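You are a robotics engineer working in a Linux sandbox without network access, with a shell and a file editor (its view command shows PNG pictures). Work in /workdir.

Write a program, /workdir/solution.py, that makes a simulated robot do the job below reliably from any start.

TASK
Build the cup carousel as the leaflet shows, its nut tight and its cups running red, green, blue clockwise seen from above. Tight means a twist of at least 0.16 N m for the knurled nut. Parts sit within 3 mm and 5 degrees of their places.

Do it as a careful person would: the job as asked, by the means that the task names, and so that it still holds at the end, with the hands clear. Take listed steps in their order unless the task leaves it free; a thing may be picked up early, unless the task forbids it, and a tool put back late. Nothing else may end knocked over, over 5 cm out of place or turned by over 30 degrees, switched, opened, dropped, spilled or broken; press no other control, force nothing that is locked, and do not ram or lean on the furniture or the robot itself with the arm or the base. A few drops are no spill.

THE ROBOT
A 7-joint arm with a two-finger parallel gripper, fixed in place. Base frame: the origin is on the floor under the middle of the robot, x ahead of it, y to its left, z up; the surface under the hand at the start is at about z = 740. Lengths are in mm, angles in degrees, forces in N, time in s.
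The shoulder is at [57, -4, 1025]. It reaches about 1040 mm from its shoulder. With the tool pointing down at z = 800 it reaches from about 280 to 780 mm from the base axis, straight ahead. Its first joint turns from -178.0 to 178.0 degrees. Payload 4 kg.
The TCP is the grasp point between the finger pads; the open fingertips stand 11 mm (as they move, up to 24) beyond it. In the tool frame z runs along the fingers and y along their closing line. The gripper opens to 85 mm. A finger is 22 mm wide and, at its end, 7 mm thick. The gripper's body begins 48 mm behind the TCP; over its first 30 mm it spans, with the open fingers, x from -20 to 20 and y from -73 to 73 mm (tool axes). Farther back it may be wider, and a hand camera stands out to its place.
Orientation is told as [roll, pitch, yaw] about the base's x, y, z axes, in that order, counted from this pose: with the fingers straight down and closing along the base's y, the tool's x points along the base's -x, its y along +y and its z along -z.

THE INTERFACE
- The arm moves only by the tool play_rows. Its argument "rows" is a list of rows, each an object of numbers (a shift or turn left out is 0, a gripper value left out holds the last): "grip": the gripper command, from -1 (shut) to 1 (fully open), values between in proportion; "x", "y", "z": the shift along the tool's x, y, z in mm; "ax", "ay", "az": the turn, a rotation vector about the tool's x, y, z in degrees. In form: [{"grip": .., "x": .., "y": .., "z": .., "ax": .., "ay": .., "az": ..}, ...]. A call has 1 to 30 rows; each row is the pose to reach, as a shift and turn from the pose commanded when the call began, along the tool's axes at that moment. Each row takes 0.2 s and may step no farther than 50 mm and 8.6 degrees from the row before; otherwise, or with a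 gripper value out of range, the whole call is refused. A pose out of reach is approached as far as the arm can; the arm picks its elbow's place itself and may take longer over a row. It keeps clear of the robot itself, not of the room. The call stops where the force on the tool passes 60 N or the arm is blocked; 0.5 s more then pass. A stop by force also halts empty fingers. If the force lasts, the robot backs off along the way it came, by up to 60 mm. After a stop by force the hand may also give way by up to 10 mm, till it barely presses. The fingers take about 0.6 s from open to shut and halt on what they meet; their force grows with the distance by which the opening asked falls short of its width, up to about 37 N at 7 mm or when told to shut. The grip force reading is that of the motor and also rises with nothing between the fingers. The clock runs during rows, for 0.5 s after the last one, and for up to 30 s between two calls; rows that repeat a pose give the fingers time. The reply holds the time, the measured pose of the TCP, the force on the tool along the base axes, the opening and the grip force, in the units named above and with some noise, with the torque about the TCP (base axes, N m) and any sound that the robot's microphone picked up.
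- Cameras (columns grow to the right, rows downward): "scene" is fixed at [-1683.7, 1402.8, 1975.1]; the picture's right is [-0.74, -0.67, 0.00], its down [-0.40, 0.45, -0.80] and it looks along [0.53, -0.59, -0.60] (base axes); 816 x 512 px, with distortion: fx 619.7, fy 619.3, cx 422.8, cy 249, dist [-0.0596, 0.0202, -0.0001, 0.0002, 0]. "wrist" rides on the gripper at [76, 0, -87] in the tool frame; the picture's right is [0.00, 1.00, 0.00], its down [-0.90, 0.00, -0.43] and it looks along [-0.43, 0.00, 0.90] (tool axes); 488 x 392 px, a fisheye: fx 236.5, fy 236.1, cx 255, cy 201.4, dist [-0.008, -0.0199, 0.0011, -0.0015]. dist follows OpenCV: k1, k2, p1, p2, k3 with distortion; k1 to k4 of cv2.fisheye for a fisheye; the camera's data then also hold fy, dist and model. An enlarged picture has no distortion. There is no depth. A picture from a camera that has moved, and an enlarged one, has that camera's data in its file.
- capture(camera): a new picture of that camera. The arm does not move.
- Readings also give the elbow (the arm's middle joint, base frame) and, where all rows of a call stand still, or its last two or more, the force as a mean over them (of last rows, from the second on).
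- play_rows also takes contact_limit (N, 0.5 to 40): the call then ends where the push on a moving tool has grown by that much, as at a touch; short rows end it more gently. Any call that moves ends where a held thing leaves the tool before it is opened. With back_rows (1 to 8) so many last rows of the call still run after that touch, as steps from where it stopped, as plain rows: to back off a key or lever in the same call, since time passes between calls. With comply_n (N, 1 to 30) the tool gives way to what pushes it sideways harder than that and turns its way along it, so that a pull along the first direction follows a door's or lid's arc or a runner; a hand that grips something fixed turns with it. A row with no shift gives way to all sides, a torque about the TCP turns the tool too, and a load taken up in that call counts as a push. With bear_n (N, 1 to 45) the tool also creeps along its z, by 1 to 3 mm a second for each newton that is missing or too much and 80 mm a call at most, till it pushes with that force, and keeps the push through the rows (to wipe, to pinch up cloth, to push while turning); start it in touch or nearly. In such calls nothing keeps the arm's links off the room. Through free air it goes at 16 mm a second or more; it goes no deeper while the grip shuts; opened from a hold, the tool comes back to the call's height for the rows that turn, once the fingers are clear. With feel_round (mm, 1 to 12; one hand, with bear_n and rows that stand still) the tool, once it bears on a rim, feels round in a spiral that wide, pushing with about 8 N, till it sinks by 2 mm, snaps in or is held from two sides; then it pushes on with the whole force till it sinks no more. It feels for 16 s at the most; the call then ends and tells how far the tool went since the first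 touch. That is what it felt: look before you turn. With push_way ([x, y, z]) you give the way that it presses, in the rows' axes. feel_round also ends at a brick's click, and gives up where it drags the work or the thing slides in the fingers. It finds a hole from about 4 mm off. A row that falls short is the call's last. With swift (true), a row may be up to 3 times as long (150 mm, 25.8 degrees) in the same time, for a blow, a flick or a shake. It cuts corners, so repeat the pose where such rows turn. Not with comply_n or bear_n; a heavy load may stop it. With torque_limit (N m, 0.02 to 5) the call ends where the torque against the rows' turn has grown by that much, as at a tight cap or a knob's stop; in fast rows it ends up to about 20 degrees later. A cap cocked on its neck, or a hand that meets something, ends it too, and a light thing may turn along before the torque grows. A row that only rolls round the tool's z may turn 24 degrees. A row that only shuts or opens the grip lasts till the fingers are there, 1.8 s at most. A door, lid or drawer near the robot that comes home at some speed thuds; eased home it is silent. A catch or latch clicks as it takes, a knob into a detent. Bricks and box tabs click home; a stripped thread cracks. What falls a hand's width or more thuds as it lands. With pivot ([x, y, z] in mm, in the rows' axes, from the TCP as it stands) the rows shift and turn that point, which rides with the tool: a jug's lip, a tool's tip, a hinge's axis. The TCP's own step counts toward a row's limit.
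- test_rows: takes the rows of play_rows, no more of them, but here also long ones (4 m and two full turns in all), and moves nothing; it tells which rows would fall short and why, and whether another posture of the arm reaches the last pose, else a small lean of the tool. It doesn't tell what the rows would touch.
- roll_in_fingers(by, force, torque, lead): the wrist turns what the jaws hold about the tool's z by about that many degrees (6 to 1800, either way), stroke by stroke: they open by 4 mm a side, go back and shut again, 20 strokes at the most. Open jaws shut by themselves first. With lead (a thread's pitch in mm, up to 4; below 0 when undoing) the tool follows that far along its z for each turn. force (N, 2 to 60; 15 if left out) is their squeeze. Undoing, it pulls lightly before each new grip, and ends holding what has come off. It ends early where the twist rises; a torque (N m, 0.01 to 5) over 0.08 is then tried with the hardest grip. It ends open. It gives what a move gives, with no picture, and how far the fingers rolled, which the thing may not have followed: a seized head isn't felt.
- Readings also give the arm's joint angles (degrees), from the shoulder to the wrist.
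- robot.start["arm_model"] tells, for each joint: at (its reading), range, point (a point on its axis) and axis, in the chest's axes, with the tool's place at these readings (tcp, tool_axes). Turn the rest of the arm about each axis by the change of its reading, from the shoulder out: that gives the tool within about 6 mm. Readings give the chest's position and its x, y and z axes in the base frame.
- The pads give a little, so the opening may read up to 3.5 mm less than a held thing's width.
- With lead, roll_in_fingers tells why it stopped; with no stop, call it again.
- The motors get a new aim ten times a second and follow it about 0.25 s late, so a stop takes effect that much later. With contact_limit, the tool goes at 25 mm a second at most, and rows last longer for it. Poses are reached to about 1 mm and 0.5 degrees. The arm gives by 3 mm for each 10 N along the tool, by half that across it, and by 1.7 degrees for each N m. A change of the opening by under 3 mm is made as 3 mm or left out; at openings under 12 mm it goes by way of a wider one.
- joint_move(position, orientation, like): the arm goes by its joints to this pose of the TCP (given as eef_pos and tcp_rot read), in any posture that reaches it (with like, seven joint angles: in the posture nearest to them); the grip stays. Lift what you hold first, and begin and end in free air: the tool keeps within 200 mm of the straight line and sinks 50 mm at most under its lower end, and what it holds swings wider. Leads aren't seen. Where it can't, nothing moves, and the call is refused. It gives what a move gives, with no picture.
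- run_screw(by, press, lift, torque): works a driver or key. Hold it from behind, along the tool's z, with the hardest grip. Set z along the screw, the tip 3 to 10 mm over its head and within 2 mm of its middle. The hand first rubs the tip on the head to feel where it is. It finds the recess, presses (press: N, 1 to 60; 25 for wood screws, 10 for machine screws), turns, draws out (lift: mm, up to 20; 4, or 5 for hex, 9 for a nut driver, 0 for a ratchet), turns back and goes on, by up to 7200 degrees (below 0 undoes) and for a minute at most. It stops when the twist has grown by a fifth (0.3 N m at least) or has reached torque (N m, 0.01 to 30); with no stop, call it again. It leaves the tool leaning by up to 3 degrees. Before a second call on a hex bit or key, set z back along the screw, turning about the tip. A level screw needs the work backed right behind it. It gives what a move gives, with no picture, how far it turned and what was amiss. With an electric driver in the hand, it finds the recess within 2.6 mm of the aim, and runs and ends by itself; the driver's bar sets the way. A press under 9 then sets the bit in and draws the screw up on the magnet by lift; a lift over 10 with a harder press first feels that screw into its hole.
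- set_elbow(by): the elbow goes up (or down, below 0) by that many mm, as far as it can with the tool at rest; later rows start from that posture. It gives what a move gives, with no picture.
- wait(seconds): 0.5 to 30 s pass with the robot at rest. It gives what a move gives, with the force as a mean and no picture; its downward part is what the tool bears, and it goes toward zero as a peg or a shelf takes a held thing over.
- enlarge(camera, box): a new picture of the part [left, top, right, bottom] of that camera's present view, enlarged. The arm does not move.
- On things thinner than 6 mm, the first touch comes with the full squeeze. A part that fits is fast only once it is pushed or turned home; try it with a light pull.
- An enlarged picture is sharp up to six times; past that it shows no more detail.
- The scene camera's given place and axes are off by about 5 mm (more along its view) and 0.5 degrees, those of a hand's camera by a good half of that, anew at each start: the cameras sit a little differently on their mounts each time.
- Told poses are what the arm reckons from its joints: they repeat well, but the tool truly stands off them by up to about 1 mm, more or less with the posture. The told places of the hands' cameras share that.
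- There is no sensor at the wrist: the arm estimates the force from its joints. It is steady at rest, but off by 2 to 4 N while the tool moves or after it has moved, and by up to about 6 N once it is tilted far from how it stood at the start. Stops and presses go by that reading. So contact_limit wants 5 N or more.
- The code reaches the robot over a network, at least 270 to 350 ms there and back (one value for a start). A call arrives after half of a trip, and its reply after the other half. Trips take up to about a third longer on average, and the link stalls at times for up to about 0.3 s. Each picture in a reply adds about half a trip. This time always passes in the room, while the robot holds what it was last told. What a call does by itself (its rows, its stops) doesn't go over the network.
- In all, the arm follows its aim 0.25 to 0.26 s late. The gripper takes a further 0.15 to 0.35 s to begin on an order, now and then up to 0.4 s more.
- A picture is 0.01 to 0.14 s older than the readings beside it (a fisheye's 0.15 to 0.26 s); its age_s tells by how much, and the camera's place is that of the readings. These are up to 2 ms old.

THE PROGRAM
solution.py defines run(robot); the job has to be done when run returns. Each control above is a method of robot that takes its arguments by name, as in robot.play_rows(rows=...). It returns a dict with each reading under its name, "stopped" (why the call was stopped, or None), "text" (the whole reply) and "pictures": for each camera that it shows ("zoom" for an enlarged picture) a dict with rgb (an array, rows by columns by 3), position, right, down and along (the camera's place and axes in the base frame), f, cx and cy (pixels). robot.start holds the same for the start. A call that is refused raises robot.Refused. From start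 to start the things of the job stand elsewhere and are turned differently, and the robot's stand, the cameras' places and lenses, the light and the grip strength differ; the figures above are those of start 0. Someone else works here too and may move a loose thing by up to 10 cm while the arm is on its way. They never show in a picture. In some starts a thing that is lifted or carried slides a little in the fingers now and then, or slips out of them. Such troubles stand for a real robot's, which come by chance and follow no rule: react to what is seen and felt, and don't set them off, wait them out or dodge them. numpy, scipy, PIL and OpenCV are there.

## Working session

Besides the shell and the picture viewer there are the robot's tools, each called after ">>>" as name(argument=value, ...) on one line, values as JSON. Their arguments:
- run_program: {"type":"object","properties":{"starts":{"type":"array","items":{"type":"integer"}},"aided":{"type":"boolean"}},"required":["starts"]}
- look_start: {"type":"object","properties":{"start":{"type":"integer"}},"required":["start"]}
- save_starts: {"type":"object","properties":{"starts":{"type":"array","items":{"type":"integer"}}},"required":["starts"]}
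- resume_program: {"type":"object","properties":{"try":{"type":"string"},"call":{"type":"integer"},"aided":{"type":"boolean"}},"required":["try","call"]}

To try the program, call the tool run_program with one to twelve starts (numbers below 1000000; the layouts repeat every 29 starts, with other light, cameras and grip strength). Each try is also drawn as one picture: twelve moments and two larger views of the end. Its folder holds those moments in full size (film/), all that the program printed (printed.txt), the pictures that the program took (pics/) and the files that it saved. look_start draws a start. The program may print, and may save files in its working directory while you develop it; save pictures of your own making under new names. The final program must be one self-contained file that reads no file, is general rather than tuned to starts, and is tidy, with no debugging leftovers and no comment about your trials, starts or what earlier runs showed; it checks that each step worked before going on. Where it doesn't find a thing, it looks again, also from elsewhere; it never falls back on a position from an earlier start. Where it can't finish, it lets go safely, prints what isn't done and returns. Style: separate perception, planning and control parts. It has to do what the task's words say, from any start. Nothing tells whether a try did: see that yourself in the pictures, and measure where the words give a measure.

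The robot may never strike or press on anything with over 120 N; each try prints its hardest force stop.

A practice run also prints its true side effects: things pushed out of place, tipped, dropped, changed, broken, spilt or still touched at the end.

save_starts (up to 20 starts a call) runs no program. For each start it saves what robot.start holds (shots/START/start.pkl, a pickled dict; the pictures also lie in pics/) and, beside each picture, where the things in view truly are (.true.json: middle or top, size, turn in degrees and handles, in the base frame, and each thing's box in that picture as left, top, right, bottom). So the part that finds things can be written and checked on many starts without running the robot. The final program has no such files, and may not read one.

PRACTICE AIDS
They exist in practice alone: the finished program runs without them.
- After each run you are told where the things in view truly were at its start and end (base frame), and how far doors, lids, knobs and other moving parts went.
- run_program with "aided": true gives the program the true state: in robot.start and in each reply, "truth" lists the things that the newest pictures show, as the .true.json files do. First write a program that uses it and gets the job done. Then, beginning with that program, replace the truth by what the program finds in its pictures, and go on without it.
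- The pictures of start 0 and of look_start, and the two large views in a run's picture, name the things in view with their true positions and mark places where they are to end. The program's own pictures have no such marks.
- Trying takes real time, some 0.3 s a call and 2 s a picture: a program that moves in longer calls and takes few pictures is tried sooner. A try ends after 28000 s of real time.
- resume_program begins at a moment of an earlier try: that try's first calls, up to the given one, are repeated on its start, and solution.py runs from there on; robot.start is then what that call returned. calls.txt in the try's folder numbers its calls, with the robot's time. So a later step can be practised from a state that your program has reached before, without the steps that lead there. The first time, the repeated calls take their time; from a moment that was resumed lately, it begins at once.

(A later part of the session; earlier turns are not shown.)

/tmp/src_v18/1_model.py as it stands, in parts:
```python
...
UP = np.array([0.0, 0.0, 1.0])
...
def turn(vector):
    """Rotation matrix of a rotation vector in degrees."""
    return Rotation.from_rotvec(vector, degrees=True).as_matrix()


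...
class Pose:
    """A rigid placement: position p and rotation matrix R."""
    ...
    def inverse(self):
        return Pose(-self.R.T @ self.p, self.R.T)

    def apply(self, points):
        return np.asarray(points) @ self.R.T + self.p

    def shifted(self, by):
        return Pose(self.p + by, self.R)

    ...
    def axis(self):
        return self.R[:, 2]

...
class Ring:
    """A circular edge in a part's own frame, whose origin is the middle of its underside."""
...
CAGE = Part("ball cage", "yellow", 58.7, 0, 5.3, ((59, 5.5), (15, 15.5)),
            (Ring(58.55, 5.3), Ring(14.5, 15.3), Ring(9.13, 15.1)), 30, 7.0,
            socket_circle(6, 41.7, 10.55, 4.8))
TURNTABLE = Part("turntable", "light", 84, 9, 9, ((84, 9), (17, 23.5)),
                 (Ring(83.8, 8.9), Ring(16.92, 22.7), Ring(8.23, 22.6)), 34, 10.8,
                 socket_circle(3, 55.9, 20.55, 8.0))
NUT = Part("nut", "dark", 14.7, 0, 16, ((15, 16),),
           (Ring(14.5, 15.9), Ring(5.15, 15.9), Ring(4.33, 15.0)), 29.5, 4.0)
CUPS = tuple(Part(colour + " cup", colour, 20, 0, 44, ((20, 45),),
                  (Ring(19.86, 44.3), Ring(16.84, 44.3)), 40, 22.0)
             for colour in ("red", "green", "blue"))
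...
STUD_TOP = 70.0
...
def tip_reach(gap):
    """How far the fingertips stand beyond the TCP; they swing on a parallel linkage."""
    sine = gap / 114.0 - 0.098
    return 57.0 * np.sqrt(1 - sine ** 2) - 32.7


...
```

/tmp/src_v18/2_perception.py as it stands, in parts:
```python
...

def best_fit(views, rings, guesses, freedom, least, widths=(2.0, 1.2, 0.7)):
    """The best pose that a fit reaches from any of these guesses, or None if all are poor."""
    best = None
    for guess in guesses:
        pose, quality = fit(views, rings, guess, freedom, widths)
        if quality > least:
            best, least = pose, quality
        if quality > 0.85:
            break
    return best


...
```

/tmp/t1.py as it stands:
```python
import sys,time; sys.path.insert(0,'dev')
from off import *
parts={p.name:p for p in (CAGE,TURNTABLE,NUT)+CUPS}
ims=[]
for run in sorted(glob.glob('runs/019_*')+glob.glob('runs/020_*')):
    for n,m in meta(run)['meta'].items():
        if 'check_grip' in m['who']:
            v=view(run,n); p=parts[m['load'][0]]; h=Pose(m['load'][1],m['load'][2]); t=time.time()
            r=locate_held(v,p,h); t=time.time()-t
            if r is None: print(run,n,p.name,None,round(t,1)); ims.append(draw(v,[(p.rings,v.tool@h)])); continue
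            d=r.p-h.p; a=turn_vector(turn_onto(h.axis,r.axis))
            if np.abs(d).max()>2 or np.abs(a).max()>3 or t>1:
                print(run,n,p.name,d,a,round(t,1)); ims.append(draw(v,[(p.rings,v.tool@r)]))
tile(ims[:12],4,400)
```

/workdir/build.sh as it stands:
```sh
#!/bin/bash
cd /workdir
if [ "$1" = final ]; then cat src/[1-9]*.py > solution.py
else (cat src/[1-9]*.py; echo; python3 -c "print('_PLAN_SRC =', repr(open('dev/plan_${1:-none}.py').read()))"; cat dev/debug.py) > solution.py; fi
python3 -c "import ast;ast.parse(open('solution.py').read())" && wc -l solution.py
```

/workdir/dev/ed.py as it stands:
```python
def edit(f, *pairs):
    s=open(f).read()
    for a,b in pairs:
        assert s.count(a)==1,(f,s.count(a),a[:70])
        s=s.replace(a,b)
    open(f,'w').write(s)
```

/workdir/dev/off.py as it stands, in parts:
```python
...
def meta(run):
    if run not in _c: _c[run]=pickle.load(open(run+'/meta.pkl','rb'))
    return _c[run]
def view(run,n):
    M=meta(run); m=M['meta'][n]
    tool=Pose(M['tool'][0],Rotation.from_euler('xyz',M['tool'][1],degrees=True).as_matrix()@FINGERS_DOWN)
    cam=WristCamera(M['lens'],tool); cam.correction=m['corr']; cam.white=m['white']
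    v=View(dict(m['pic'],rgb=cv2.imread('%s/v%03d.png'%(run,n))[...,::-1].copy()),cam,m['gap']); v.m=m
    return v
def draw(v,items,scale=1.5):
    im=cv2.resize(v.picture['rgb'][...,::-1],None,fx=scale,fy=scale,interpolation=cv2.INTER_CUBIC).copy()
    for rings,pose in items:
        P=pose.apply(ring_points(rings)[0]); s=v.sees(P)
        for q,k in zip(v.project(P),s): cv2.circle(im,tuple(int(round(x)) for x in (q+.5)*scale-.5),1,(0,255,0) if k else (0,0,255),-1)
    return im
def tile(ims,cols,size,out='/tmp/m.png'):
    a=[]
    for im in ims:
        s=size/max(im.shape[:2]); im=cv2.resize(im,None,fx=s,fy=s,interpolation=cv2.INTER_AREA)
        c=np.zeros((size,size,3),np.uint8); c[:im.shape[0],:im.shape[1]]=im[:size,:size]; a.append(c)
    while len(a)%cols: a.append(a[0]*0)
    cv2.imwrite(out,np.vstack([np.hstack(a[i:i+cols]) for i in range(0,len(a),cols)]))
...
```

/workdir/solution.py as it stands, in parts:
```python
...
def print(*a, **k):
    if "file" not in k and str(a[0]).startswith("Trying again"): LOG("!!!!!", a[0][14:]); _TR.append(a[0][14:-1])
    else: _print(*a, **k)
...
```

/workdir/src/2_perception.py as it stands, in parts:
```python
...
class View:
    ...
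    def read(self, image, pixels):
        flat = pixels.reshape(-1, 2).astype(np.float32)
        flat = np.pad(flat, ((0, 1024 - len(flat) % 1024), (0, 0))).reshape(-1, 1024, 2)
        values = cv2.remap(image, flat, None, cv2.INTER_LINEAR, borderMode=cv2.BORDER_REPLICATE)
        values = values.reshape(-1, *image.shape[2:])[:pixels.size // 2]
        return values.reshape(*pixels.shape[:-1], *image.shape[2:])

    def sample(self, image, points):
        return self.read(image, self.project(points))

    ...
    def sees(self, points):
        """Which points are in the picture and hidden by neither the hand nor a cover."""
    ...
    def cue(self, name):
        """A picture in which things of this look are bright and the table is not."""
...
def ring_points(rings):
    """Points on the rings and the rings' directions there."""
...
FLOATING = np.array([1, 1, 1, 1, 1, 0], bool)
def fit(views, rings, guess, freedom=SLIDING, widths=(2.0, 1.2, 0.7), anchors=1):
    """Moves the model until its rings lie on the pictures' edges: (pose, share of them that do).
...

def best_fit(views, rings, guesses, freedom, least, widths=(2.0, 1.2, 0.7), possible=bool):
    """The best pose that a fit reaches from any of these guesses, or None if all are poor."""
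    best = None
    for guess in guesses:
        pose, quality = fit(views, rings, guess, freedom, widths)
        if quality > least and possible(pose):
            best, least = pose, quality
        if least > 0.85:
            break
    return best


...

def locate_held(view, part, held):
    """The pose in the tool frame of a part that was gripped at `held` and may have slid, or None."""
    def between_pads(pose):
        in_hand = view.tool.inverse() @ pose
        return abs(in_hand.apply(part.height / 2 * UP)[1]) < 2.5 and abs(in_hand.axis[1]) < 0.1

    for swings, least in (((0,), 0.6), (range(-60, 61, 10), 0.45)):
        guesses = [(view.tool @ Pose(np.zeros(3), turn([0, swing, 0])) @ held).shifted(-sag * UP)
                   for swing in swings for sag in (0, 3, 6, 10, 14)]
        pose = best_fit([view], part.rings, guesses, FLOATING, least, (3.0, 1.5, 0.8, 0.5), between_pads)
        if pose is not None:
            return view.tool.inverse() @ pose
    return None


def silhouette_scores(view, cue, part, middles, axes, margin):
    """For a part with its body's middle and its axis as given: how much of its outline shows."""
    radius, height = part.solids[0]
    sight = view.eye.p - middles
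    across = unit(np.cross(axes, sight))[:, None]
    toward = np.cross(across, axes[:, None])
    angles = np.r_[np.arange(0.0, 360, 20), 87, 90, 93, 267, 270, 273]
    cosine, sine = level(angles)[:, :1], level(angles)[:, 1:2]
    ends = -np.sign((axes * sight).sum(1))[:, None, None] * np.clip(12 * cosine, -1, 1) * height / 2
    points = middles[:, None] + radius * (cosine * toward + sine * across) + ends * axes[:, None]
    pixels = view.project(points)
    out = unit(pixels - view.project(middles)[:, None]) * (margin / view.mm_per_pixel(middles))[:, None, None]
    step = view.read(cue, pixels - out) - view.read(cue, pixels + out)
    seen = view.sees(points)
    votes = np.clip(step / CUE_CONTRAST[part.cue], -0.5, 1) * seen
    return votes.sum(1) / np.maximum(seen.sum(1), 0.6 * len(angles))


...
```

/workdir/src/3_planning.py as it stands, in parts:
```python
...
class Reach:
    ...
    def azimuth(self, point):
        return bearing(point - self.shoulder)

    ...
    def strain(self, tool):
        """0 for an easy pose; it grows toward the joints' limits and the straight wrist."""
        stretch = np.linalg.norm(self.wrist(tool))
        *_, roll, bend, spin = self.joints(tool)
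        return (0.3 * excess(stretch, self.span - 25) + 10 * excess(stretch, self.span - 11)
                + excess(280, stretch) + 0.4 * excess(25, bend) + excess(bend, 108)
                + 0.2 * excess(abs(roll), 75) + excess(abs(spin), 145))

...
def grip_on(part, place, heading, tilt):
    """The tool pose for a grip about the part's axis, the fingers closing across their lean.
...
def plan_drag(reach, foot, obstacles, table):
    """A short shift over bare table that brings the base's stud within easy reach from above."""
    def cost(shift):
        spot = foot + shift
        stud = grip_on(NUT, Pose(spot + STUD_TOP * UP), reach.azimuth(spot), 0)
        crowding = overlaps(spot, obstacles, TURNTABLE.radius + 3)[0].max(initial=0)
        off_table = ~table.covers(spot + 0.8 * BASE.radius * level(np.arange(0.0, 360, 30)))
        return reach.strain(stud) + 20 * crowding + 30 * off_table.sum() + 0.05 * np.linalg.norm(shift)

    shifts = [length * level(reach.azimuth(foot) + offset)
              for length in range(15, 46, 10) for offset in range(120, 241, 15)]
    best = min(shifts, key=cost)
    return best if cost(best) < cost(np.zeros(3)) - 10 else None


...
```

```bash
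cd /workdir && cat > /tmp/t2.py <<'EOF'
import sys,time; sys.path.insert(0,'dev')
from off import *
p=CUPS[1]; ims=[]
for n in (283,370):
    v=view('runs/020_start1021',n); h=Pose(*v.m['load'][1:]); res=[]
    for sw in range(-70,71,10):
      for dx in range(-24,25,4):
        for dz in range(-8,25,4):
            g=v.tool@(Pose([dx,0,dz],turn([0,sw,0]))@h)
            s=silhouette_scores(v,v.cue('green'),p,g.apply(22.5*UP)[None],g.axis[None],2.5)[0]
            res.append((s,sw,dx,dz,g))
    res.sort(key=lambda r:-r[0])
    for s,sw,dx,dz,g in res[:6]:
        q,k=fit([v],p.rings,g,FLOATING,(3,1.5,.8,.5)); r=v.tool.inverse()@q
        print(n,round(s,2),sw,dx,dz,round(k,2),r.p,r.apply(22.5*UP),r.axis, h.apply(22.5*UP),h.axis)
    ims.append(draw(v,[(p.rings+(Ring(19.8,0.5),),fit([v],p.rings,res[0][4],FLOATING,(3,1.5,.8,.5))[0])]))
tile(ims,2,500)
EOF
python3 /tmp/t2.py
```

```text
283 0.93 -30 4 16 0.53 [-30.79  -2.41  39.69] [-11.99  -1.16  27.39] [ 0.84  0.06 -0.55] [-7.64 -0.15 24.1 ] [ 0.38 -0.01 -0.93]
283 0.92 -30 0 20 0.52 [-32.82  -6.35  48.53] [-15.54  -3.23  34.46] [ 0.77  0.14 -0.63] [-7.64 -0.15 24.1 ] [ 0.38 -0.01 -0.93]
283 0.9 -30 8 12 0.61 [-30.07   0.36  34.08] [-10.45   0.26  23.07] [ 0.87 -0.   -0.49] [-7.64 -0.15 24.1 ] [ 0.38 -0.01 -0.93]
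283 0.9 -20 8 4 0.61 [-25.59   5.11  30.73] [-7.54  2.01 17.67] [ 0.8  -0.14 -0.58] [-7.64 -0.15 24.1 ] [ 0.38 -0.01 -0.93]
283 0.9 -40 4 24 0.95 [-35.41   0.23  31.77] [-13.7    0.15  25.86] [ 0.96 -0.   -0.26] [-7.64 -0.15 24.1 ] [ 0.38 -0.01 -0.93]
283 0.89 -20 4 8 0.52 [-25.27  -7.72  37.55] [-8.93 -3.97 22.55] [ 0.73  0.17 -0.67] [-7.64 -0.15 24.1 ] [ 0.38 -0.01 -0.93]
370 0.95 -40 0 16 0.52 [-35.95   0.48  40.96] [-17.5    0.28  28.08] [ 0.82 -0.01 -0.57] [-3.67  0.   23.21] [ 0.14  0.   -0.99]
370 0.94 -40 -4 20 0.51 [-34.51   5.42  44.6 ] [-17.43   2.64  30.22] [ 0.76 -0.12 -0.64] [-3.67  0.   23.21] [ 0.14  0.   -0.99]
370 0.94 -50 0 20 0.63 [-39.65   0.63  37.49] [-19.37   0.34  27.75] [ 0.9  -0.01 -0.43] [-3.67  0.   23.21] [ 0.14  0.   -0.99]
370 0.93 -40 -4 16 0.53 [-36.78   1.25  44.61] [-19.99   0.59  29.65] [ 0.75 -0.03 -0.67] [-3.67  0.   23.21] [ 0.14  0.   -0.99]
370 0.93 -50 -4 24 0.55 [-39.53  -0.37  35.11] [-18.88  -0.07  26.18] [ 0.92  0.01 -0.4 ] [-3.67  0.   23.21] [ 0.14  0.   -0.99]
370 0.93 -40 0 12 0.41 [-22.03   9.48  40.65] [-8.86  4.32 23.15] [ 0.59 -0.23 -0.78] [-3.67  0.   23.21] [ 0.14  0.   -0.99]
```

View /tmp/m.png

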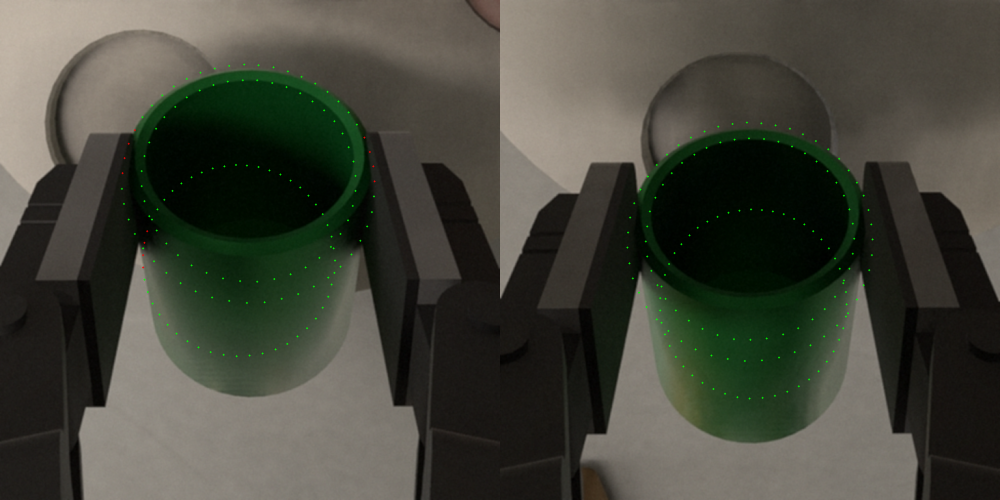

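```bash
cd /workdir && cat > /tmp/t3.py <<'EOF'
import sys,time; sys.path.insert(0,'dev')
from off import *
from collections import defaultdict
parts={p.name:p for p in (CAGE,TURNTABLE,NUT)+CUPS}
Q=defaultdict(list)
for run in sorted(glob.glob('runs/019_*')+glob.glob('runs/020_*')):
    for n,m in meta(run)['meta'].items():
        if 'check_grip' in m['who']:
            v=view(run,n); p=parts[m['load'][0]]; h=Pose(m['load'][1],m['load'][2])
            Q[p.name[-3:]].append(max(fit([v],p.rings,(v.tool@h).shifted(-s*UP),FLOATING,(3,1.5,.8,.5))[1] for s in (0,3,6,10,14)))
for k in Q: print(k,np.sort(Q[k])[:10],np.median(Q[k]))
p=CUPS[1]
for n in (283,370):
    v=view('runs/020_start1021',n); h=Pose(*v.m['load'][1:]); res=[]
    tip=tip_reach(p.grip_width)*UP; t=time.time()
    for sw in range(-70,71,10):
        for sag in (0,5,10,15):
            g=(v.tool@Pose(tip,turn([0,sw,0]))@h.shifted(-tip)).shifted(-sag*UP)
            q,k=fit([v],p.rings,g,FLOATING,(4,2.5,1.5,.8,.5)); r=v.tool.inverse()@q
            res.append((k,sw,sag,r.apply(22.5*UP),r.axis))
    res.sort(key=lambda r:-r[0]); print(time.time()-t)
    for r in res[:6]: print(n,*r)
EOF
python3 /tmp/t3.py
```

```text
age [0.75 0.8  0.81 0.83 0.86 0.86 0.86 0.86 0.86 0.86] 0.8700344072568033
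ble [0.72 0.72 0.73 0.74 0.77 0.78 0.81 0.82 0.82 0.82] 0.8482210806697108
nut [0.72 0.74 0.78 0.8  0.83 0.84 0.87 0.89 0.89 0.9 ] 0.9142857142857143
cup [0.46 0.52 0.89 0.91 0.91 0.92 0.93 0.93 0.93 0.93] 0.967032967032967
1.4206147193908691
283 0.9634146341463414 -50 5 [-13.7    0.15  25.85] [ 0.96 -0.   -0.26]
283 0.9512195121951219 -40 10 [-13.7    0.15  25.85] [ 0.96 -0.   -0.26]
283 0.9512195121951219 -40 15 [-13.7    0.15  25.85] [ 0.96 -0.   -0.26]
283 0.775 -50 0 [-10.28  -1.11  19.77] [ 0.98  0.02 -0.22]
283 0.6987951807228916 -50 10 [-14.88   0.18  27.8 ] [ 0.98 -0.01 -0.19]
283 0.6785714285714286 -50 15 [-14.82   0.17  27.67] [ 0.98 -0.01 -0.19]
1.495966911315918
370 0.6024096385542169 60 15 [-3.62 -0.23 39.26] [-0.75  0.04 -0.66]
370 0.573170731707317 60 10 [-0.09  1.66 35.73] [-0.75  0.02 -0.66]
370 0.5604395604395604 -10 15 [-9.66  1.43 41.43] [ 0.33 -0.07 -0.94]
370 0.5604395604395604 10 10 [-14.61   2.03  35.29] [ 0.43 -0.08 -0.9 ]
370 0.5595238095238095 -20 15 [-0.75  1.69 37.33] [ 0.33 -0.1  -0.94]
370 0.5581395348837209 -50 0 [-2.06 -4.01 26.56] [ 0.71  0.19 -0.68]
```

```bash
cd /workdir && cat > /tmp/t4.py <<'EOF'
import sys,time; sys.path.insert(0,'dev')
from off import *
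p=CUPS[1]
def contrast(v,rings,poses):
    pts,tan=ring_points(rings); ac=1.2*np.cross(tan,UP)
    R=np.array([q.R for q in poses]); P=np.array([q.p for q in poses])
    a=np.einsum('nij,kj->nki',R,pts+ac)+P[:,None]; b=np.einsum('nij,kj->nki',R,pts-ac)+P[:,None]
    step=v.sample(v.rgb,a)-v.sample(v.rgb,b); seen=v.sees(a)
    return (np.sqrt(np.linalg.norm(step,axis=-1))*seen).sum(1)/np.maximum(seen.sum(1),20)
for n in (283,370):
    v=view('runs/020_start1021',n); h=Pose(*v.m['load'][1:]); res=[]
    tip=tip_reach(p.grip_width)*UP; t=time.time()
    G=[(sw,dx,dz) for sw in range(-72,73,8) for dx in range(-16,17,2) for dz in range(-6,19,2)]
    poses=[v.tool@Pose(tip+[dx,0,dz],turn([0,sw,0]))@h.shifted(-tip) for sw,dx,dz in G]
    s=contrast(v,p.rings,poses); print(time.time()-t)
    for i in np.argsort(-s)[:8]:
        q,k=fit([v],p.rings,poses[i],FLOATING,(3,1.5,.8,.5)); r=v.tool.inverse()@q
        print(n,G[i],round(s[i],2),round(k,2),r.apply(22.5*UP),r.axis)
EOF
python3 /tmp/t4.py
```

```text
0.214921236038208
283 (-24, 4, -6) 6.84 0.59 [-3.7   1.84 12.07] [ 0.76 -0.1  -0.65]
283 (-16, 6, -6) 6.79 0.61 [-3.79  1.31 12.38] [ 0.75 -0.06 -0.65]
283 (-40, 0, -4) 6.74 0.56 [-7.06  0.42 12.95] [ 0.91 -0.02 -0.41]
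283 (-32, 2, -6) 6.68 0.6 [-5.27  0.78 11.66] [ 0.84 -0.04 -0.54]
283 (-8, 8, -4) 6.64 0.55 [ 3.3  -1.51 18.15] [ 0.36  0.08 -0.93]
283 (-24, 2, -2) 6.53 0.63 [-5.3   0.88 11.81] [ 0.84 -0.05 -0.54]
283 (-24, 6, -6) 6.51 0.55 [-5.35  0.37 11.56] [ 0.85 -0.01 -0.53]
283 (-8, 6, 0) 6.51 0.51 [ 4.33 -2.52 21.94] [ 0.26  0.12 -0.96]
0.19768333435058594
370 (-48, -8, -6) 6.54 0.49 [-11.1    0.27  14.23] [ 0.82 -0.02 -0.58]
370 (-48, -10, -2) 6.48 0.52 [-12.77  -0.05  15.22] [ 0.87  0.01 -0.49]
370 (-40, -8, -2) 6.4 0.55 [-11.17   0.3   15.57] [ 0.79 -0.02 -0.61]
370 (-56, -12, -2) 6.38 0.55 [-14.21   0.33  17.11] [ 0.89 -0.03 -0.45]
370 (-64, -14, 0) 6.38 0.62 [-18.27   0.32  24.83] [ 0.92 -0.01 -0.38]
370 (-56, -14, 2) 6.38 0.56 [-17.86   0.24  26.77] [ 0.86 -0.01 -0.51]
370 (-40, -12, 6) 6.37 0.52 [-13.05   3.13  24.55] [ 0.71 -0.18 -0.68]
370 (-40, -6, -6) 6.36 0.41 [-8.96 -0.29 13.73] [ 0.74  0.04 -0.67]
```

```bash
cd /workdir && python3 - <<'EOF'
import sys; sys.path.insert(0,'dev')
from ed import edit
s=open('src/2_perception.py').read()
a=s.index('def locate_held'); b=s.index('def silhouette_scores')
s=s[:a]+'''def locate_held(view, part, held):
    """The pose in the tool frame of a part that was gripped at `held` and may have slid, or None."""
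    tips = tip_reach(part.grip_width) * UP
    for swings, drifts in (((0,), (0,)), (range(-70, 71, 10), (-10, 0, 10))):
        guesses = [(view.tool @ Pose(tips + [drift, 0, 0], turn([0, swing, 0])) @ held.shifted(-tips))
                   .shifted(-sag * UP) for swing, drift, sag in product(swings, drifts, (0, 3, 6, 10, 14))]
        pose = best_fit([view], part.rings, guesses, FLOATING, 0.65, (3.0, 1.5, 0.8, 0.5))
        if pose is not None:
            return view.tool.inverse() @ pose
    return None


'''+s[b:]
open('src/2_perception.py','w').write(s)
edit('src/2_perception.py',(', widths=(2.0, 1.2, 0.7), possible=bool):',', widths=(2.0, 1.2, 0.7)):'),(' and possible(pose):',':'),('if least > 0.85:','if quality > 0.85:'))
EOF
python3 /tmp/t1.py
```

```text
runs/020_start1021 212 turntable [-1.04  0.11  3.81] [ 0.33 -0.12  0.09] 0.1
runs/020_start1021 283 green cup [-16.31  -1.52 -11.88] [  2.05 -48.73   1.17] 4.1
runs/020_start1021 370 green cup None 4.4
runs/020_start1023 273 green cup [-0.32 -0.25  3.84] [-0.14 -0.25 -0.02] 0.0
```

```bash
cd /workdir && ./build.sh none
```

```text
1907 solution.py
```

>>> run_program(starts=[1021,1019,1014,1008,1023,1017], aided=true)

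```text
start 1021: the program ran to its end; ended at 823 s after 327 calls; force stops 0; side effects: none; picture: runs/024_start1021/film.png
truly, at the start (base frame, mm): carousel base middle [559.0, 401.0, 775.0], turned 140.0 degrees; ball cage middle [417.0, 549.0, 748.0], turned 133.0 degrees; bearing ball middle [252.0, 342.0, 761.0], turned -35.0 degrees; bearing ball middle [286.0, 317.0, 761.0], turned -35.0 degrees; bearing ball middle [320.0, 293.0, 761.0], turned -35.0 degrees; bearing ball middle [276.0, 376.0, 761.0], turned -35.0 degrees; bearing ball middle [310.0, 352.0, 761.0], turned -35.0 degrees; bearing ball middle [344.0, 327.0, 761.0], turned -35.0 degrees; turntable middle [652.0, 208.0, 752.0], turned -56.0 degrees; sorting cup middle [486.0, 138.0, 762.0], turned 4.0 degrees; sorting cup middle [845.0, 91.0, 762.0], turned -125.0 degrees; sorting cup middle [310.0, 511.0, 762.0], turned -115.0 degrees; knurled nut middle [574.0, 61.0, 748.0], turned 51.0 degrees; ball rest middle [298.0, 335.0, 747.0], turned -35.0 degrees
truly, at the end (base frame, mm): carousel base middle [560.0, 384.0, 775.0], turned 141.0 degrees; ball cage middle [560.0, 384.0, 768.0], turned 111.0 degrees; turntable middle [560.0, 384.0, 789.0], turned -36.0 degrees; sorting cup middle [616.0, 378.0, 803.0], turned 61.0 degrees; sorting cup middle [528.0, 339.0, 803.0], turned -66.0 degrees; sorting cup middle [537.0, 435.0, 803.0], turned -61.0 degrees; knurled nut middle [560.0, 384.0, 810.0], turned -95.0 degrees; leaflet middle [726.0, 564.0, 873.0], turned -36.0 degrees; ball rest middle [300.0, 336.0, 747.0], turned -35.0 degrees
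The carousel is built.
{'a part slipped out of the fingers': 1} calls 327 pics 86 clock 822.7 cpu 36

start 1019: the program ran to its end; ended at 785 s after 295 calls; force stops 0; side effects: none; picture: runs/024_start1019/film.png
truly, at the start (base frame, mm): carousel base middle [488.0, 556.0, 775.0], turned 133.0 degrees; ball cage middle [363.0, 665.0, 748.0], turned 41.0 degrees; bearing ball middle [186.0, 595.0, 761.0], turned -45.0 degrees; bearing ball middle [216.0, 565.0, 761.0], turned -45.0 degrees; bearing ball middle [245.0, 535.0, 761.0], turned -45.0 degrees; bearing ball middle [216.0, 624.0, 761.0], turned -45.0 degrees; bearing ball middle [245.0, 594.0, 761.0], turned -45.0 degrees; bearing ball middle [275.0, 565.0, 761.0], turned -45.0 degrees; turntable middle [603.0, 317.0, 752.0], turned -146.0 degrees; sorting cup middle [330.0, 441.0, 762.0], turned 121.0 degrees; sorting cup middle [466.0, 236.0, 762.0], turned -125.0 degrees; sorting cup middle [294.0, 361.0, 762.0], turned 178.0 degrees; knurled nut middle [570.0, 470.0, 748.0], turned -138.0 degrees; ball rest middle [231.0, 580.0, 747.0], turned -45.0 degrees; white plug middle [87.0, 710.0, 747.0], turned -45.0 degrees; blue plug middle [53.0, 746.0, 747.0], turned -45.0 degrees
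truly, at the end (base frame, mm): carousel base middle [488.0, 556.0, 775.0], turned 133.0 degrees; turntable middle [488.0, 556.0, 789.0], turned -127.0 degrees; sorting cup middle [540.0, 578.0, 803.0], turned 157.0 degrees; sorting cup middle [481.0, 501.0, 803.0], turned -61.0 degrees; sorting cup middle [443.0, 591.0, 803.0], turned -92.0 degrees; knurled nut middle [488.0, 556.0, 810.0], turned -98.0 degrees; leaflet middle [717.0, 649.0, 873.0], turned -55.0 degrees; ball rest middle [232.0, 581.0, 747.0], turned -46.0 degrees
The carousel is built.
{} calls 295 pics 81 clock 784.6 cpu 34

start 1014: the program ran to its end; ended at 773 s after 293 calls; force stops 0; side effects: none; picture: runs/024_start1014/film.png
truly, at the start (base frame, mm): carousel base middle [533.0, 445.0, 775.0], turned -41.0 degrees; ball cage middle [423.0, 606.0, 748.0], turned -33.0 degrees; bearing ball middle [208.0, 509.0, 761.0], turned -35.0 degrees; bearing ball middle [243.0, 485.0, 761.0], turned -35.0 degrees; bearing ball middle [277.0, 461.0, 761.0], turned -35.0 degrees; bearing ball middle [233.0, 544.0, 761.0], turned -35.0 degrees; bearing ball middle [267.0, 519.0, 761.0], turned -35.0 degrees; bearing ball middle [301.0, 495.0, 761.0], turned -35.0 degrees; turntable middle [716.0, 264.0, 752.0], turned -146.0 degrees; sorting cup middle [520.0, 285.0, 762.0], turned 15.0 degrees; sorting cup middle [417.0, 299.0, 762.0], turned 73.0 degrees; sorting cup middle [386.0, 385.0, 762.0], turned -132.0 degrees; knurled nut middle [304.0, 344.0, 748.0], turned -3.0 degrees
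truly, at the end (base frame, mm): carousel base middle [533.0, 445.0, 775.0], turned -41.0 degrees; ball cage middle [532.0, 445.0, 768.0], turned -51.0 degrees; turntable middle [532.0, 446.0, 789.0], turned -123.0 degrees; sorting cup middle [582.0, 471.0, 803.0], turned 71.0 degrees; sorting cup middle [529.0, 390.0, 803.0], turned 133.0 degrees; sorting cup middle [486.0, 477.0, 803.0], turned -134.0 degrees; knurled nut middle [533.0, 445.0, 810.0], turned 168.0 degrees; leaflet middle [678.0, 644.0, 873.0], turned -40.0 degrees; ball rest middle [256.0, 503.0, 747.0], turned -36.0 degrees
The carousel is built.
{} calls 293 pics 77 clock 773.1 cpu 34

start 1008: the program ran to its end; ended at 749 s after 291 calls; force stops 0; side effects: none; picture: runs/024_start1008/film.png
truly, at the start (base frame, mm): carousel base middle [502.0, 455.0, 775.0], turned -133.0 degrees; ball cage middle [326.0, 584.0, 748.0], turned -142.0 degrees; bearing ball middle [308.0, 401.0, 761.0], turned -42.0 degrees; bearing ball middle [339.0, 372.0, 761.0], turned -42.0 degrees; bearing ball middle [370.0, 344.0, 761.0], turned -42.0 degrees; bearing ball middle [336.0, 432.0, 761.0], turned -42.0 degrees; bearing ball middle [367.0, 403.0, 761.0], turned -42.0 degrees; bearing ball middle [398.0, 375.0, 761.0], turned -42.0 degrees; turntable middle [693.0, 177.0, 752.0], turned -46.0 degrees; sorting cup middle [738.0, 11.0, 762.0], turned -136.0 degrees; sorting cup middle [580.0, 275.0, 762.0], turned 70.0 degrees; sorting cup middle [247.0, 462.0, 762.0], turned -53.0 degrees; knurled nut middle [430.0, 283.0, 748.0], turned 98.0 degrees
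truly, at the end (base frame, mm): carousel base middle [502.0, 455.0, 775.0], turned -133.0 degrees; ball cage middle [502.0, 456.0, 768.0], turned -162.0 degrees; turntable middle [503.0, 455.0, 789.0], turned -16.0 degrees; sorting cup middle [558.0, 469.0, 803.0], turned -93.0 degrees; sorting cup middle [487.0, 402.0, 803.0], turned 85.0 degrees; sorting cup middle [464.0, 496.0, 803.0], turned 20.0 degrees; knurled nut middle [503.0, 455.0, 810.0], turned -74.0 degrees; ball rest middle [353.0, 388.0, 747.0], turned -42.0 degrees; leaflet middle [717.0, 603.0, 873.0], turned -49.0 degrees
The carousel is built.
{} calls 291 pics 77 clock 749.2 cpu 34

start 1023: the program ran to its end; ended at 780 s after 291 calls; force stops 0; side effects: none; picture: runs/024_start1023/film.png
truly, at the start (base frame, mm): carousel base middle [526.0, 254.0, 775.0], turned -92.0 degrees; ball cage middle [725.0, 451.0, 748.0], turned -144.0 degrees; bearing ball middle [534.0, 498.0, 761.0], turned -111.0 degrees; bearing ball middle [518.0, 459.0, 761.0], turned -111.0 degrees; bearing ball middle [503.0, 420.0, 761.0], turned -111.0 degrees; bearing ball middle [573.0, 483.0, 761.0], turned -111.0 degrees; bearing ball middle [557.0, 444.0, 761.0], turned -111.0 degrees; bearing ball middle [542.0, 405.0, 761.0], turned -111.0 degrees; turntable middle [640.0, 36.0, 752.0], turned -89.0 degrees; sorting cup middle [709.0, -135.0, 762.0], turned 95.0 degrees; sorting cup middle [562.0, -96.0, 762.0], turned 154.0 degrees; sorting cup middle [774.0, 637.0, 762.0], turned -152.0 degrees; knurled nut middle [510.0, 87.0, 748.0], turned -167.0 degrees
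truly, at the end (base frame, mm): carousel base middle [526.0, 254.0, 775.0], turned -92.0 degrees; ball cage middle [526.0, 254.0, 768.0], turned 164.0 degrees; turntable middle [526.0, 254.0, 789.0], turned -49.0 degrees; sorting cup middle [579.0, 235.0, 803.0], turned 130.0 degrees; sorting cup middle [484.0, 217.0, 803.0], turned -125.0 degrees; sorting cup middle [515.0, 309.0, 803.0], turned 139.0 degrees; knurled nut middle [526.0, 254.0, 810.0], turned 32.0 degrees; ball rest middle [537.0, 451.0, 747.0], turned -112.0 degrees; leaflet middle [935.0, 376.0, 873.0], turned -87.0 degrees
The carousel is built.
{} calls 291 pics 77 clock 779.5 cpu 32

start 1017: the program ran to its end; ended at 797 s after 311 calls; force stops 0; side effects: none; picture: runs/024_start1017/film.png
truly, at the start (base frame, mm): carousel base middle [646.0, -123.0, 775.0], turned -137.0 degrees; ball cage middle [854.0, -32.0, 748.0], turned -121.0 degrees; bearing ball middle [738.0, 99.0, 761.0], turned -121.0 degrees; bearing ball middle [717.0, 63.0, 761.0], turned -121.0 degrees; bearing ball middle [695.0, 27.0, 761.0], turned -121.0 degrees; bearing ball middle [774.0, 77.0, 761.0], turned -121.0 degrees; bearing ball middle [753.0, 41.0, 761.0], turned -121.0 degrees; bearing ball middle [731.0, 5.0, 761.0], turned -121.0 degrees; turntable middle [391.0, -337.0, 752.0], turned -28.0 degrees; sorting cup middle [471.0, -119.0, 762.0], turned -139.0 degrees; sorting cup middle [559.0, -25.0, 762.0], turned -12.0 degrees; sorting cup middle [754.0, 205.0, 762.0], turned 117.0 degrees; knurled nut middle [678.0, -289.0, 748.0], turned 36.0 degrees
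truly, at the end (base frame, mm): carousel base middle [646.0, -123.0, 775.0], turned -137.0 degrees; turntable middle [647.0, -123.0, 789.0], turned 52.0 degrees; sorting cup middle [691.0, -157.0, 803.0], turned 178.0 degrees; sorting cup middle [595.0, -144.0, 803.0], turned 21.0 degrees; sorting cup middle [654.0, -67.0, 803.0], turned 139.0 degrees; knurled nut middle [646.0, -123.0, 810.0], turned -131.0 degrees; ball rest middle [735.0, 52.0, 747.0], turned -121.0 degrees; leaflet middle [809.0, -414.0, 873.0], turned -144.0 degrees
The carousel is built.
{'the green cup is not where it was': 1} calls 311 pics 86 clock 797.0 cpu 35
```

```bash
cd /workdir && grep -n "=====\|!!!!!\|SLID\|plan_drag\|locate_fallen" runs/024_start1021/log.txt | cut -c1-200; grep -B12 -A12 '!!!!!' runs/024_start1021/log.txt | grep -v " fit " | cut -c1-220; echo; grep -h "comply" runs/024*/log.txt | cut -c1-200
```

```text
45:    plan_drag None
46:===== base lost None [] [559.65, 400.23, 740.0]
67:!!!!! a part slipped out of the fingers.
72:===== base lost ball cage [] [559.65, 400.23, 740.0]
81:    locate_fallen ('ball cage', [451.0, 419.0, 740.0], '[440.41, 455.21, 739.83] lean 0.5')
85:    plan_drag [3.78, -24.71, 0.0]
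86:===== base lost None [] [559.97, 400.35, 740.0]
103:===== base lost None [] [560.27, 383.99, 740.0]
128:    locate_held ('ball cage', 'SLID [0.3, 0.2, 0.7] turn [0.0, 0.4, 0.0]')
148:===== ball cage lost None [None, None, None, None, None, None] [559.92, 383.76, 740.0]
178:===== ball cage lost None [None, None, None, None, None, 'ball'] [560.0, 383.92, 740.0]
212:===== ball cage lost None ['ball', None, None, None, None, 'ball'] [560.1, 383.82, 740.0]
246:===== ball cage lost None ['ball', None, None, None, 'ball', 'ball'] [560.02, 384.06, 740.0]
280:===== ball cage lost None ['ball', 'ball', None, None, 'ball', 'ball'] [559.85, 383.85, 740.0]
314:===== ball cage lost None ['ball', 'ball', None, 'ball', 'ball', 'ball'] [560.27, 383.94, 740.0]
348:===== ball cage lost None ['ball', 'ball', 'ball', 'ball', 'ball', 'ball'] [560.34, 383.84, 740.0]
372:    locate_held ('turntable', 'SLID [-0.2, 0.1, 0.5] turn [-0.1, -0.6, -0.0]')
392:===== turntable lost None [None, None, None] [559.93, 384.12, 740.0]
419:    locate_held ('nut', 'SLID [-0.7, 0.3, 0.8] turn [-0.1, 0.3, 0.0]')
444:===== turntable lost None [None, None, None] [559.98, 383.97, 740.0]
465:    locate_held ('red cup', 'SLID [0.4, 0.2, 0.3] turn [0.1, -0.3, 0.0]')
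486:===== turntable lost None [None, None, 'red cup'] [560.26, 384.4, 740.0]
507:    locate_held ('green cup', 'SLID [0.2, 0.4, 0.3] turn [-0.2, -0.2, -0.1]')
527:===== turntable lost None [None, 'green cup', 'red cup'] [560.34, 384.29, 740.0]
547:    locate_held ('blue cup', 'SLID [-0.3, 0.2, 0.2] turn [0.0, -0.2, 0.0]')
570:===== turntable lost None ['blue cup', 'green cup', 'red cup'] [560.52, 383.88, 740.0]
#30 64.5 play {'rows': {'grip': 0.03529411764705892}} [414.1, 544.3, 820.0] F [0.6, 0.9, -0.7] g 44.4 0.1 j [40, 53, -33, 77, 38, 45, -26]  set_gap<take<pick<mount_disc
#31 66.1 play {'rows': 4} [413.5, 544.8, 795.2] F [-0.6, 1.9, -0.8] g 44.4 0.1 j [40, 56, -33, 78, 41, 43, -28]  move<take<pick<mount_disc
#32 PIC [145, 112, 364, 323] look<look_again<take<pick<mount_disc
#33 68.1 play {'rows': 3} [413.5, 544.8, 795.5] F [-0.5, 1.8, -0.8] g 44.4 0.0 j [40, 56, -33, 78, 41, 43, -28]  move<take<pick<mount_disc
#34 70.3 play {'rows': 7, 'contact_limit': 7} [416.3, 549.1, 772.3] F [-0.8, 3.3, -0.1] g 44.4 0.1 j [41, 58, -32, 77, 42, 41, -29]  lower<take<pick<mount_disc
#35 72.3 play {'rows': {'grip': -1.0}} [416.2, 549.2, 772.6] F [-1.4, 3.5, -0.2] g 28.9 36.1 j [41, 58, -32, 77, 42, 41, -29]  set_gap<grasp<take<pick<mount_disc
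    plan_carry [[417, 550, 14], [427, 512, 14], [437, 474, 30], [447, 436, 30], [457, 398, 53], [504, 395, 83], [560, 400, 86]]
#36 73.8 play {'rows': 3} [416.9, 549.1, 786.2] F [-0.1, 1.2, -5.7] g 28.5 35.5 j [41, 57, -32, 76, 41, 42, -28]  move<carry<carry<mount_disc
#37 76.7 play {'rows': 23} [451.0, 418.2, 805.0] F [-1.3, 2.6, 0.5] g 0.0 28.9 j [30, 46, -28, 95, 40, 32, -33] stopped in row 11: the held thing left the tool; the commanded pose is move<carry<carry<mount_disc
!!!!! a part slipped out of the fingers.
#38 78.3 play {'rows': 4} [450.9, 418.4, 819.8] F [1.3, 2.0, 0.8] g 0.0 28.8 j [29, 45, -30, 95, 39, 35, -32]  after_slip<recover
#39 79.8 play {'rows': {'grip': -0.2941176470588235}} [450.9, 418.3, 819.8] F [1.3, 2.0, 0.7] g 30.0 0.0 j [29, 45, -30, 95, 39, 35, -32]  set_gap<release<after_slip<recover
#40 81.8 play {'rows': 6} [447.3, 414.4, 864.8] F [-2.1, 2.5, -0.1] g 30.0 0.1 j [27, 40, -33, 94, 35, 40, -28]  move<release<after_slip<recover
#41 83.2 play {'rows': 3} [447.0, 414.6, 881.1] F [-1.7, 3.4, 1.5] g 30.0 0.0 j [26, 39, -34, 92, 34, 42, -27]  rise<recover
===== base lost ball cage [] [559.65, 400.23, 740.0]
#42 87.5 play {'rows': 17} [452.0, 418.8, 939.3] F [-1.6, 1.0, -1.1] g 30.0 0.1 j [38, 42, -16, 67, 11, 73, -87]  move<travel<hover<circle<find
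#43 89.3 play {'rows': {'grip': 1.0}} [452.0, 418.8, 939.2] F [-1.5, 1.0, -1.2] g 85.1 0.0 j [38, 42, -16, 67, 11, 73, -87]  set_gap<hover<circle<find<retrieve
#44 PIC [130, 21, 382, 265] look<circle<find<retrieve
#45 94.1 play {'rows': 17} [451.7, 418.6, 939.9] F [-2.2, 1.1, -0.5] g 85.1 0.1 j [30, 45, -35, 66, 25, 76, -16]  move<travel<hover<circle<find
#46 PIC [129, 22, 381, 265] look<circle<find<retrieve
#47 98.8 play {'rows': 17} [451.5, 418.7, 939.6] F [-0.3, 4.7, 0.2] g 85.1 0.1 j [24, 50, -52, 66, 38, 80, 56]  move<travel<hover<circle<find
#48 PIC [129, 21, 381, 264] look<circle<find<retrieve

#43 95.0 play {'rows': 20, 'contact_limit': 14, 'comply_n': 2} [503.0, 455.8, 792.4] F [1.8, -2.6, 1.4] g 29.5 20.9 j [51, 50, 10, 82, -14, 36, 12]  lower<set_onto<mount_disc
#187 394.8 play {'rows': 14, 'contact_limit': 14, 'comply_n': 2} [503.5, 455.6, 814.1] F [-1.9, 0.9, 3.3] g 33.5 20.2 j [48, 48, 7, 80, -10, 39, 9]  lower<set_onto<mount_disc
#43 94.8 play {'rows': 20, 'contact_limit': 14, 'comply_n': 2} [532.6, 446.3, 793.5] F [-1.2, -0.5, 1.3] g 30.1 44.8 j [40, 52, -6, 76, 6, 40, -5]  lower<set_onto<mount_disc
#191 425.7 play {'rows': 15, 'contact_limit': 14, 'comply_n': 2} [532.0, 446.2, 813.1] F [-0.3, -0.3, 1.4] g 33.7 44.3 j [35, 50, -15, 77, 19, 39, -13]  lower<set_onto<mount_disc
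#46 98.0 play {'rows': 20, 'contact_limit': 14, 'comply_n': 2} [645.0, -121.4, 792.2] F [1.2, -0.7, 0.6] g 29.4 37.0 j [12, 48, 30, 94, -21, 26, -20]  lower<set_onto<mount_disc
#194 414.0 play {'rows': 14, 'contact_limit': 14, 'comply_n': 2} [646.0, -122.9, 812.9] F [0.4, 1.3, 2.3] g 33.6 37.1 j [1, 48, 24, 81, -25, 48, 19]  lower<set_onto<mount_disc
#50 102.2 play {'rows': 20, 'contact_limit': 14, 'comply_n': 2} [487.8, 554.8, 793.3] F [1.0, -1.8, 0.7] g 30.0 28.3 j [49, 54, -5, 75, 5, 29, -1]  lower<set_onto<mount_disc
#197 419.6 play {'rows': 14, 'contact_limit': 14, 'comply_n': 2} [489.8, 557.2, 813.0] F [1.5, -1.0, 1.1] g 32.4 27.6 j [44, 59, -19, 59, 20, 52, -11]  lower<set_onto<mount_disc
#78 155.2 play {'rows': 20, 'contact_limit': 14, 'comply_n': 2} [559.4, 383.6, 793.1] F [0.5, 2.9, 0.1] g 28.5 35.2 j [23, 52, -26, 84, 36, 36, -25]  lower<set_onto<mount_disc
#224 468.6 play {'rows': 14, 'contact_limit': 14, 'comply_n': 2} [560.6, 384.7, 813.5] F [-1.2, 2.4, 3.7] g 32.6 35.8 j [29, 48, -15, 81, 18, 38, -13]  lower<set_onto<mount_disc
#43 94.2 play {'rows': 20, 'contact_limit': 14, 'comply_n': 2} [525.0, 254.1, 793.0] F [-0.4, -1.5, 1.8] g 28.3 22.3 j [53, 43, 23, 104, 4, 23, -57]  lower<set_onto<mount_disc
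#189 406.4 play {'rows': 15, 'contact_limit': 14, 'comply_n': 2} [526.3, 253.6, 813.3] F [-0.9, 0.1, 3.6] g 34.0 21.6 j [30, 38, 6, 104, -20, 25, 35]  lower<set_onto<mount_disc
```

```bash
cd /workdir && grep -B22 -A32 '!!!!!' runs/024_start1017/log.txt | cut -c1-200
```

```text
    fit r84 n3 [646.67, -123.3, 777.0] lean 0.0 d=[0.27, 1.86, 0.0] q=0.68
    fit r84 n4 [646.67, -123.29, 777.0] lean 0.0 d=[0.0, 0.01, 0.0] q=0.83
    fit r20 n2 [690.69, -157.37, 780.7] lean 0.0 d=[0.7, 0.32, 0.0] q=0.98
    fit r20 n2 [690.71, -157.36, 780.81] lean 0.0 d=[0.02, 0.01, 0.11] q=0.97
===== turntable lost None [None, None, 'red cup'] [646.67, -123.29, 740.0]
    plan_grip ('green cup', [1.7, -48.0, 8.0])
#246 683.0 play {'rows': 9} [550.1, -16.4, 883.8] F [0.5, -1.8, -1.0] g 85.1 0.0 j [13, 31, 17, 98, -4, 46, -44]  move<travel<pick<mount_cup
#247 PIC [119, 28, 391, 300] look<pick<mount_cup
    best_place ('green cup', [560.0, -26.0])
#248 PIC [204, 135, 305, 235] look<pick<mount_cup
    fit r20 n2 [559.65, -25.24, 740.0] lean 0.0 d=[-0.05, 0.34, 0.0] q=1.00
#249 685.6 play {'rows': 3} [556.7, -21.9, 847.5] F [-0.1, 0.2, -0.4] g 85.1 0.1 j [12, 35, 16, 99, -5, 42, -43]  move<travel<take<pick<mount_cup
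#250 687.3 play {'rows': {'grip': 0.2705882352941176}} [556.3, -21.4, 847.9] F [-0.3, -0.4, -1.0] g 54.1 0.2 j [12, 35, 16, 99, -5, 41, -43]  set_gap<take<pick<mount_cup
#251 689.0 play {'rows': 4} [556.6, -21.3, 822.1] F [0.0, -0.2, -0.5] g 54.1 0.0 j [12, 38, 16, 100, -6, 38, -43]  move<take<pick<mount_cup
#252 PIC [198, 160, 311, 275] look<look_again<take<pick<mount_cup
    plan_grip ('green cup', [1.7, -47.9, 8.0])
#253 691.5 play {'rows': 4} [551.4, -16.6, 884.2] F [-0.6, 0.1, -0.9] g 54.1 0.1 j [14, 31, 17, 98, -4, 46, -44]  move<travel<pick<mount_cup
#254 693.0 play {'rows': {'grip': 1.0}} [551.0, -16.4, 883.6] F [0.4, -0.6, -0.7] g 85.1 0.2 j [14, 31, 17, 98, -4, 46, -44]  set_gap<pick<mount_cup
#255 PIC [117, 29, 389, 301] look<pick<mount_cup
    best_place ('green cup', None)
    best_place ('green cup', None)
#256 PIC [203, 136, 304, 236] look<pick<mount_cup
!!!!! the green cup is not where it was.
#257 695.8 play {'rows': 3} [551.0, -16.4, 883.6] F [0.4, -0.6, -0.6] g 85.1 0.2 j [14, 31, 17, 98, -4, 46, -44]  rise<recover
===== turntable lost green cup [None, None, 'red cup'] [646.67, -123.29, 740.0]
#258 698.3 play {'rows': 8} [560.3, -25.9, 940.0] F [-0.8, -0.1, -0.9] g 85.1 0.1 j [12, 32, 24, 85, -14, 66, -68]  move<travel<hover<circle<find
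#259 PIC [128, 22, 382, 266] look<circle<find<retrieve
#260 703.2 play {'rows': 17} [560.1, -25.4, 940.2] F [0.3, -0.6, -1.7] g 85.1 0.1 j [0, 31, 4, 85, -2, 64, 2]  move<travel<hover<circle<find
#261 PIC [128, 22, 381, 266] look<circle<find<retrieve
#262 708.1 play {'rows': 17} [559.4, -25.8, 939.3] F [-1.3, -1.0, -0.6] g 85.1 0.0 j [-13, 32, -16, 84, 9, 65, 73]  move<travel<hover<circle<find
#263 PIC [128, 21, 381, 266] look<circle<find<retrieve
    fit r20 n2 [503.05, -24.59, 739.34] lean 1.8 d=[11.17, -1.38, -1.41] q=0.73
    fit r20 n2 [503.06, -24.51, 739.33] lean 1.7 d=[11.0, -9.73, -1.15] q=0.72
    fit r20 n2 [502.95, -24.5, 739.31] lean 1.8 d=[10.28, -2.29, -1.15] q=0.72
    fit r20 n2 [503.06, -24.48, 739.32] lean 1.6 d=[11.95, -2.86, -0.21] q=0.72
    fit r20 n2 [503.03, -24.5, 739.32] lean 1.7 d=[10.32, -2.84, -1.48] q=0.72
    fit r20 n2 [503.06, -24.48, 739.32] lean 1.7 d=[11.33, -10.72, 1.97] q=0.72
    fit r20 n2 [502.96, -24.47, 739.32] lean 1.8 d=[10.69, -9.39, -0.72] q=0.71
    fit r20 n2 [503.05, -24.56, 739.34] lean 1.7 d=[11.75, 6.59, -3.09] q=0.72
    locate_fallen ('green cup', [560.0, -26.0, 740.0], '[503.05, -24.59, 739.34] lean 1.8')
#264 714.5 play {'rows': 19} [646.3, -123.3, 926.9] F [0.3, 0.3, -2.1] g 85.1 0.0 j [-9, 45, 7, 61, -5, 74, 4]  move<travel<hover<inspect
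#265 PIC [151, 66, 361, 266] look<inspect
    fit r84 n3 [646.48, -123.22, 777.0] lean 0.0 d=[0.18, -0.12, 0.0] q=0.68
    fit r84 n3 [646.47, -123.23, 777.0] lean 0.0 d=[-1.82, -0.12, 0.0] q=0.67
    fit r84 n3 [646.47, -123.22, 777.0] lean 0.0 d=[0.18, -2.12, 0.0] q=0.68
    fit r84 n3 [646.47, -123.23, 777.0] lean 0.0 d=[2.18, -0.12, 0.0] q=0.68
    fit r84 n3 [646.47, -123.23, 777.0] lean 0.0 d=[0.18, 1.88, 0.0] q=0.67
    fit r84 n4 [646.47, -123.2, 777.0] lean 0.0 d=[-0.01, 0.02, 0.0] q=0.81
    fit r20 n2 [690.53, -157.31, 780.7] lean 0.0 d=[0.64, 0.35, 0.0] q=0.98
    fit r20 n2 [690.59, -157.28, 781.03] lean 0.0 d=[0.06, 0.03, 0.33] q=0.98
===== turntable lost None [None, None, 'red cup'] [646.47, -123.2, 740.0]
    plan_grip ('green cup', [1.7, -48.2, 8.0])
#266 718.0 play {'rows': 9} [494.4, -14.1, 883.4] F [1.2, 0.5, -0.6] g 85.1 0.1 j [17, 25, 20, 109, -4, 41, -45]  move<travel<pick<mount_cup
#267 PIC [119, 29, 391, 301] look<pick<mount_cup
    best_place ('green cup', [504.0, -24.0])
```

```bash
cd /workdir && python3 - <<'EOF'
import sys; sys.path.insert(0,'dev')
from ed import edit
edit('src/3_planning.py',
('''    def cost(shift):
        spot = foot + shift
        stud = grip_on(NUT, Pose(spot + STUD_TOP * UP), reach.azimuth(spot), 0)
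''','''    def strain(spot):
        return reach.strain(grip_on(NUT, Pose(spot + STUD_TOP * UP), reach.azimuth(spot), 0))

    def cost(shift):
        spot = foot + shift
'''),
('return reach.strain(stud) + 20 * crowding','return strain(spot) + 20 * crowding'),
('cost(best) < cost(np.zeros(3)) - 10','cost(best) < strain(foot) - 10'))
EOF
cat > dev/plan_small.py <<'EOF'
SEED=4
def inject(name, n, rng):
    if "cup" in name: return rng.uniform(0.55, 0.8) if n <= 1 else None
EOF
./build.sh small
```

```text
1909 solution.py
```

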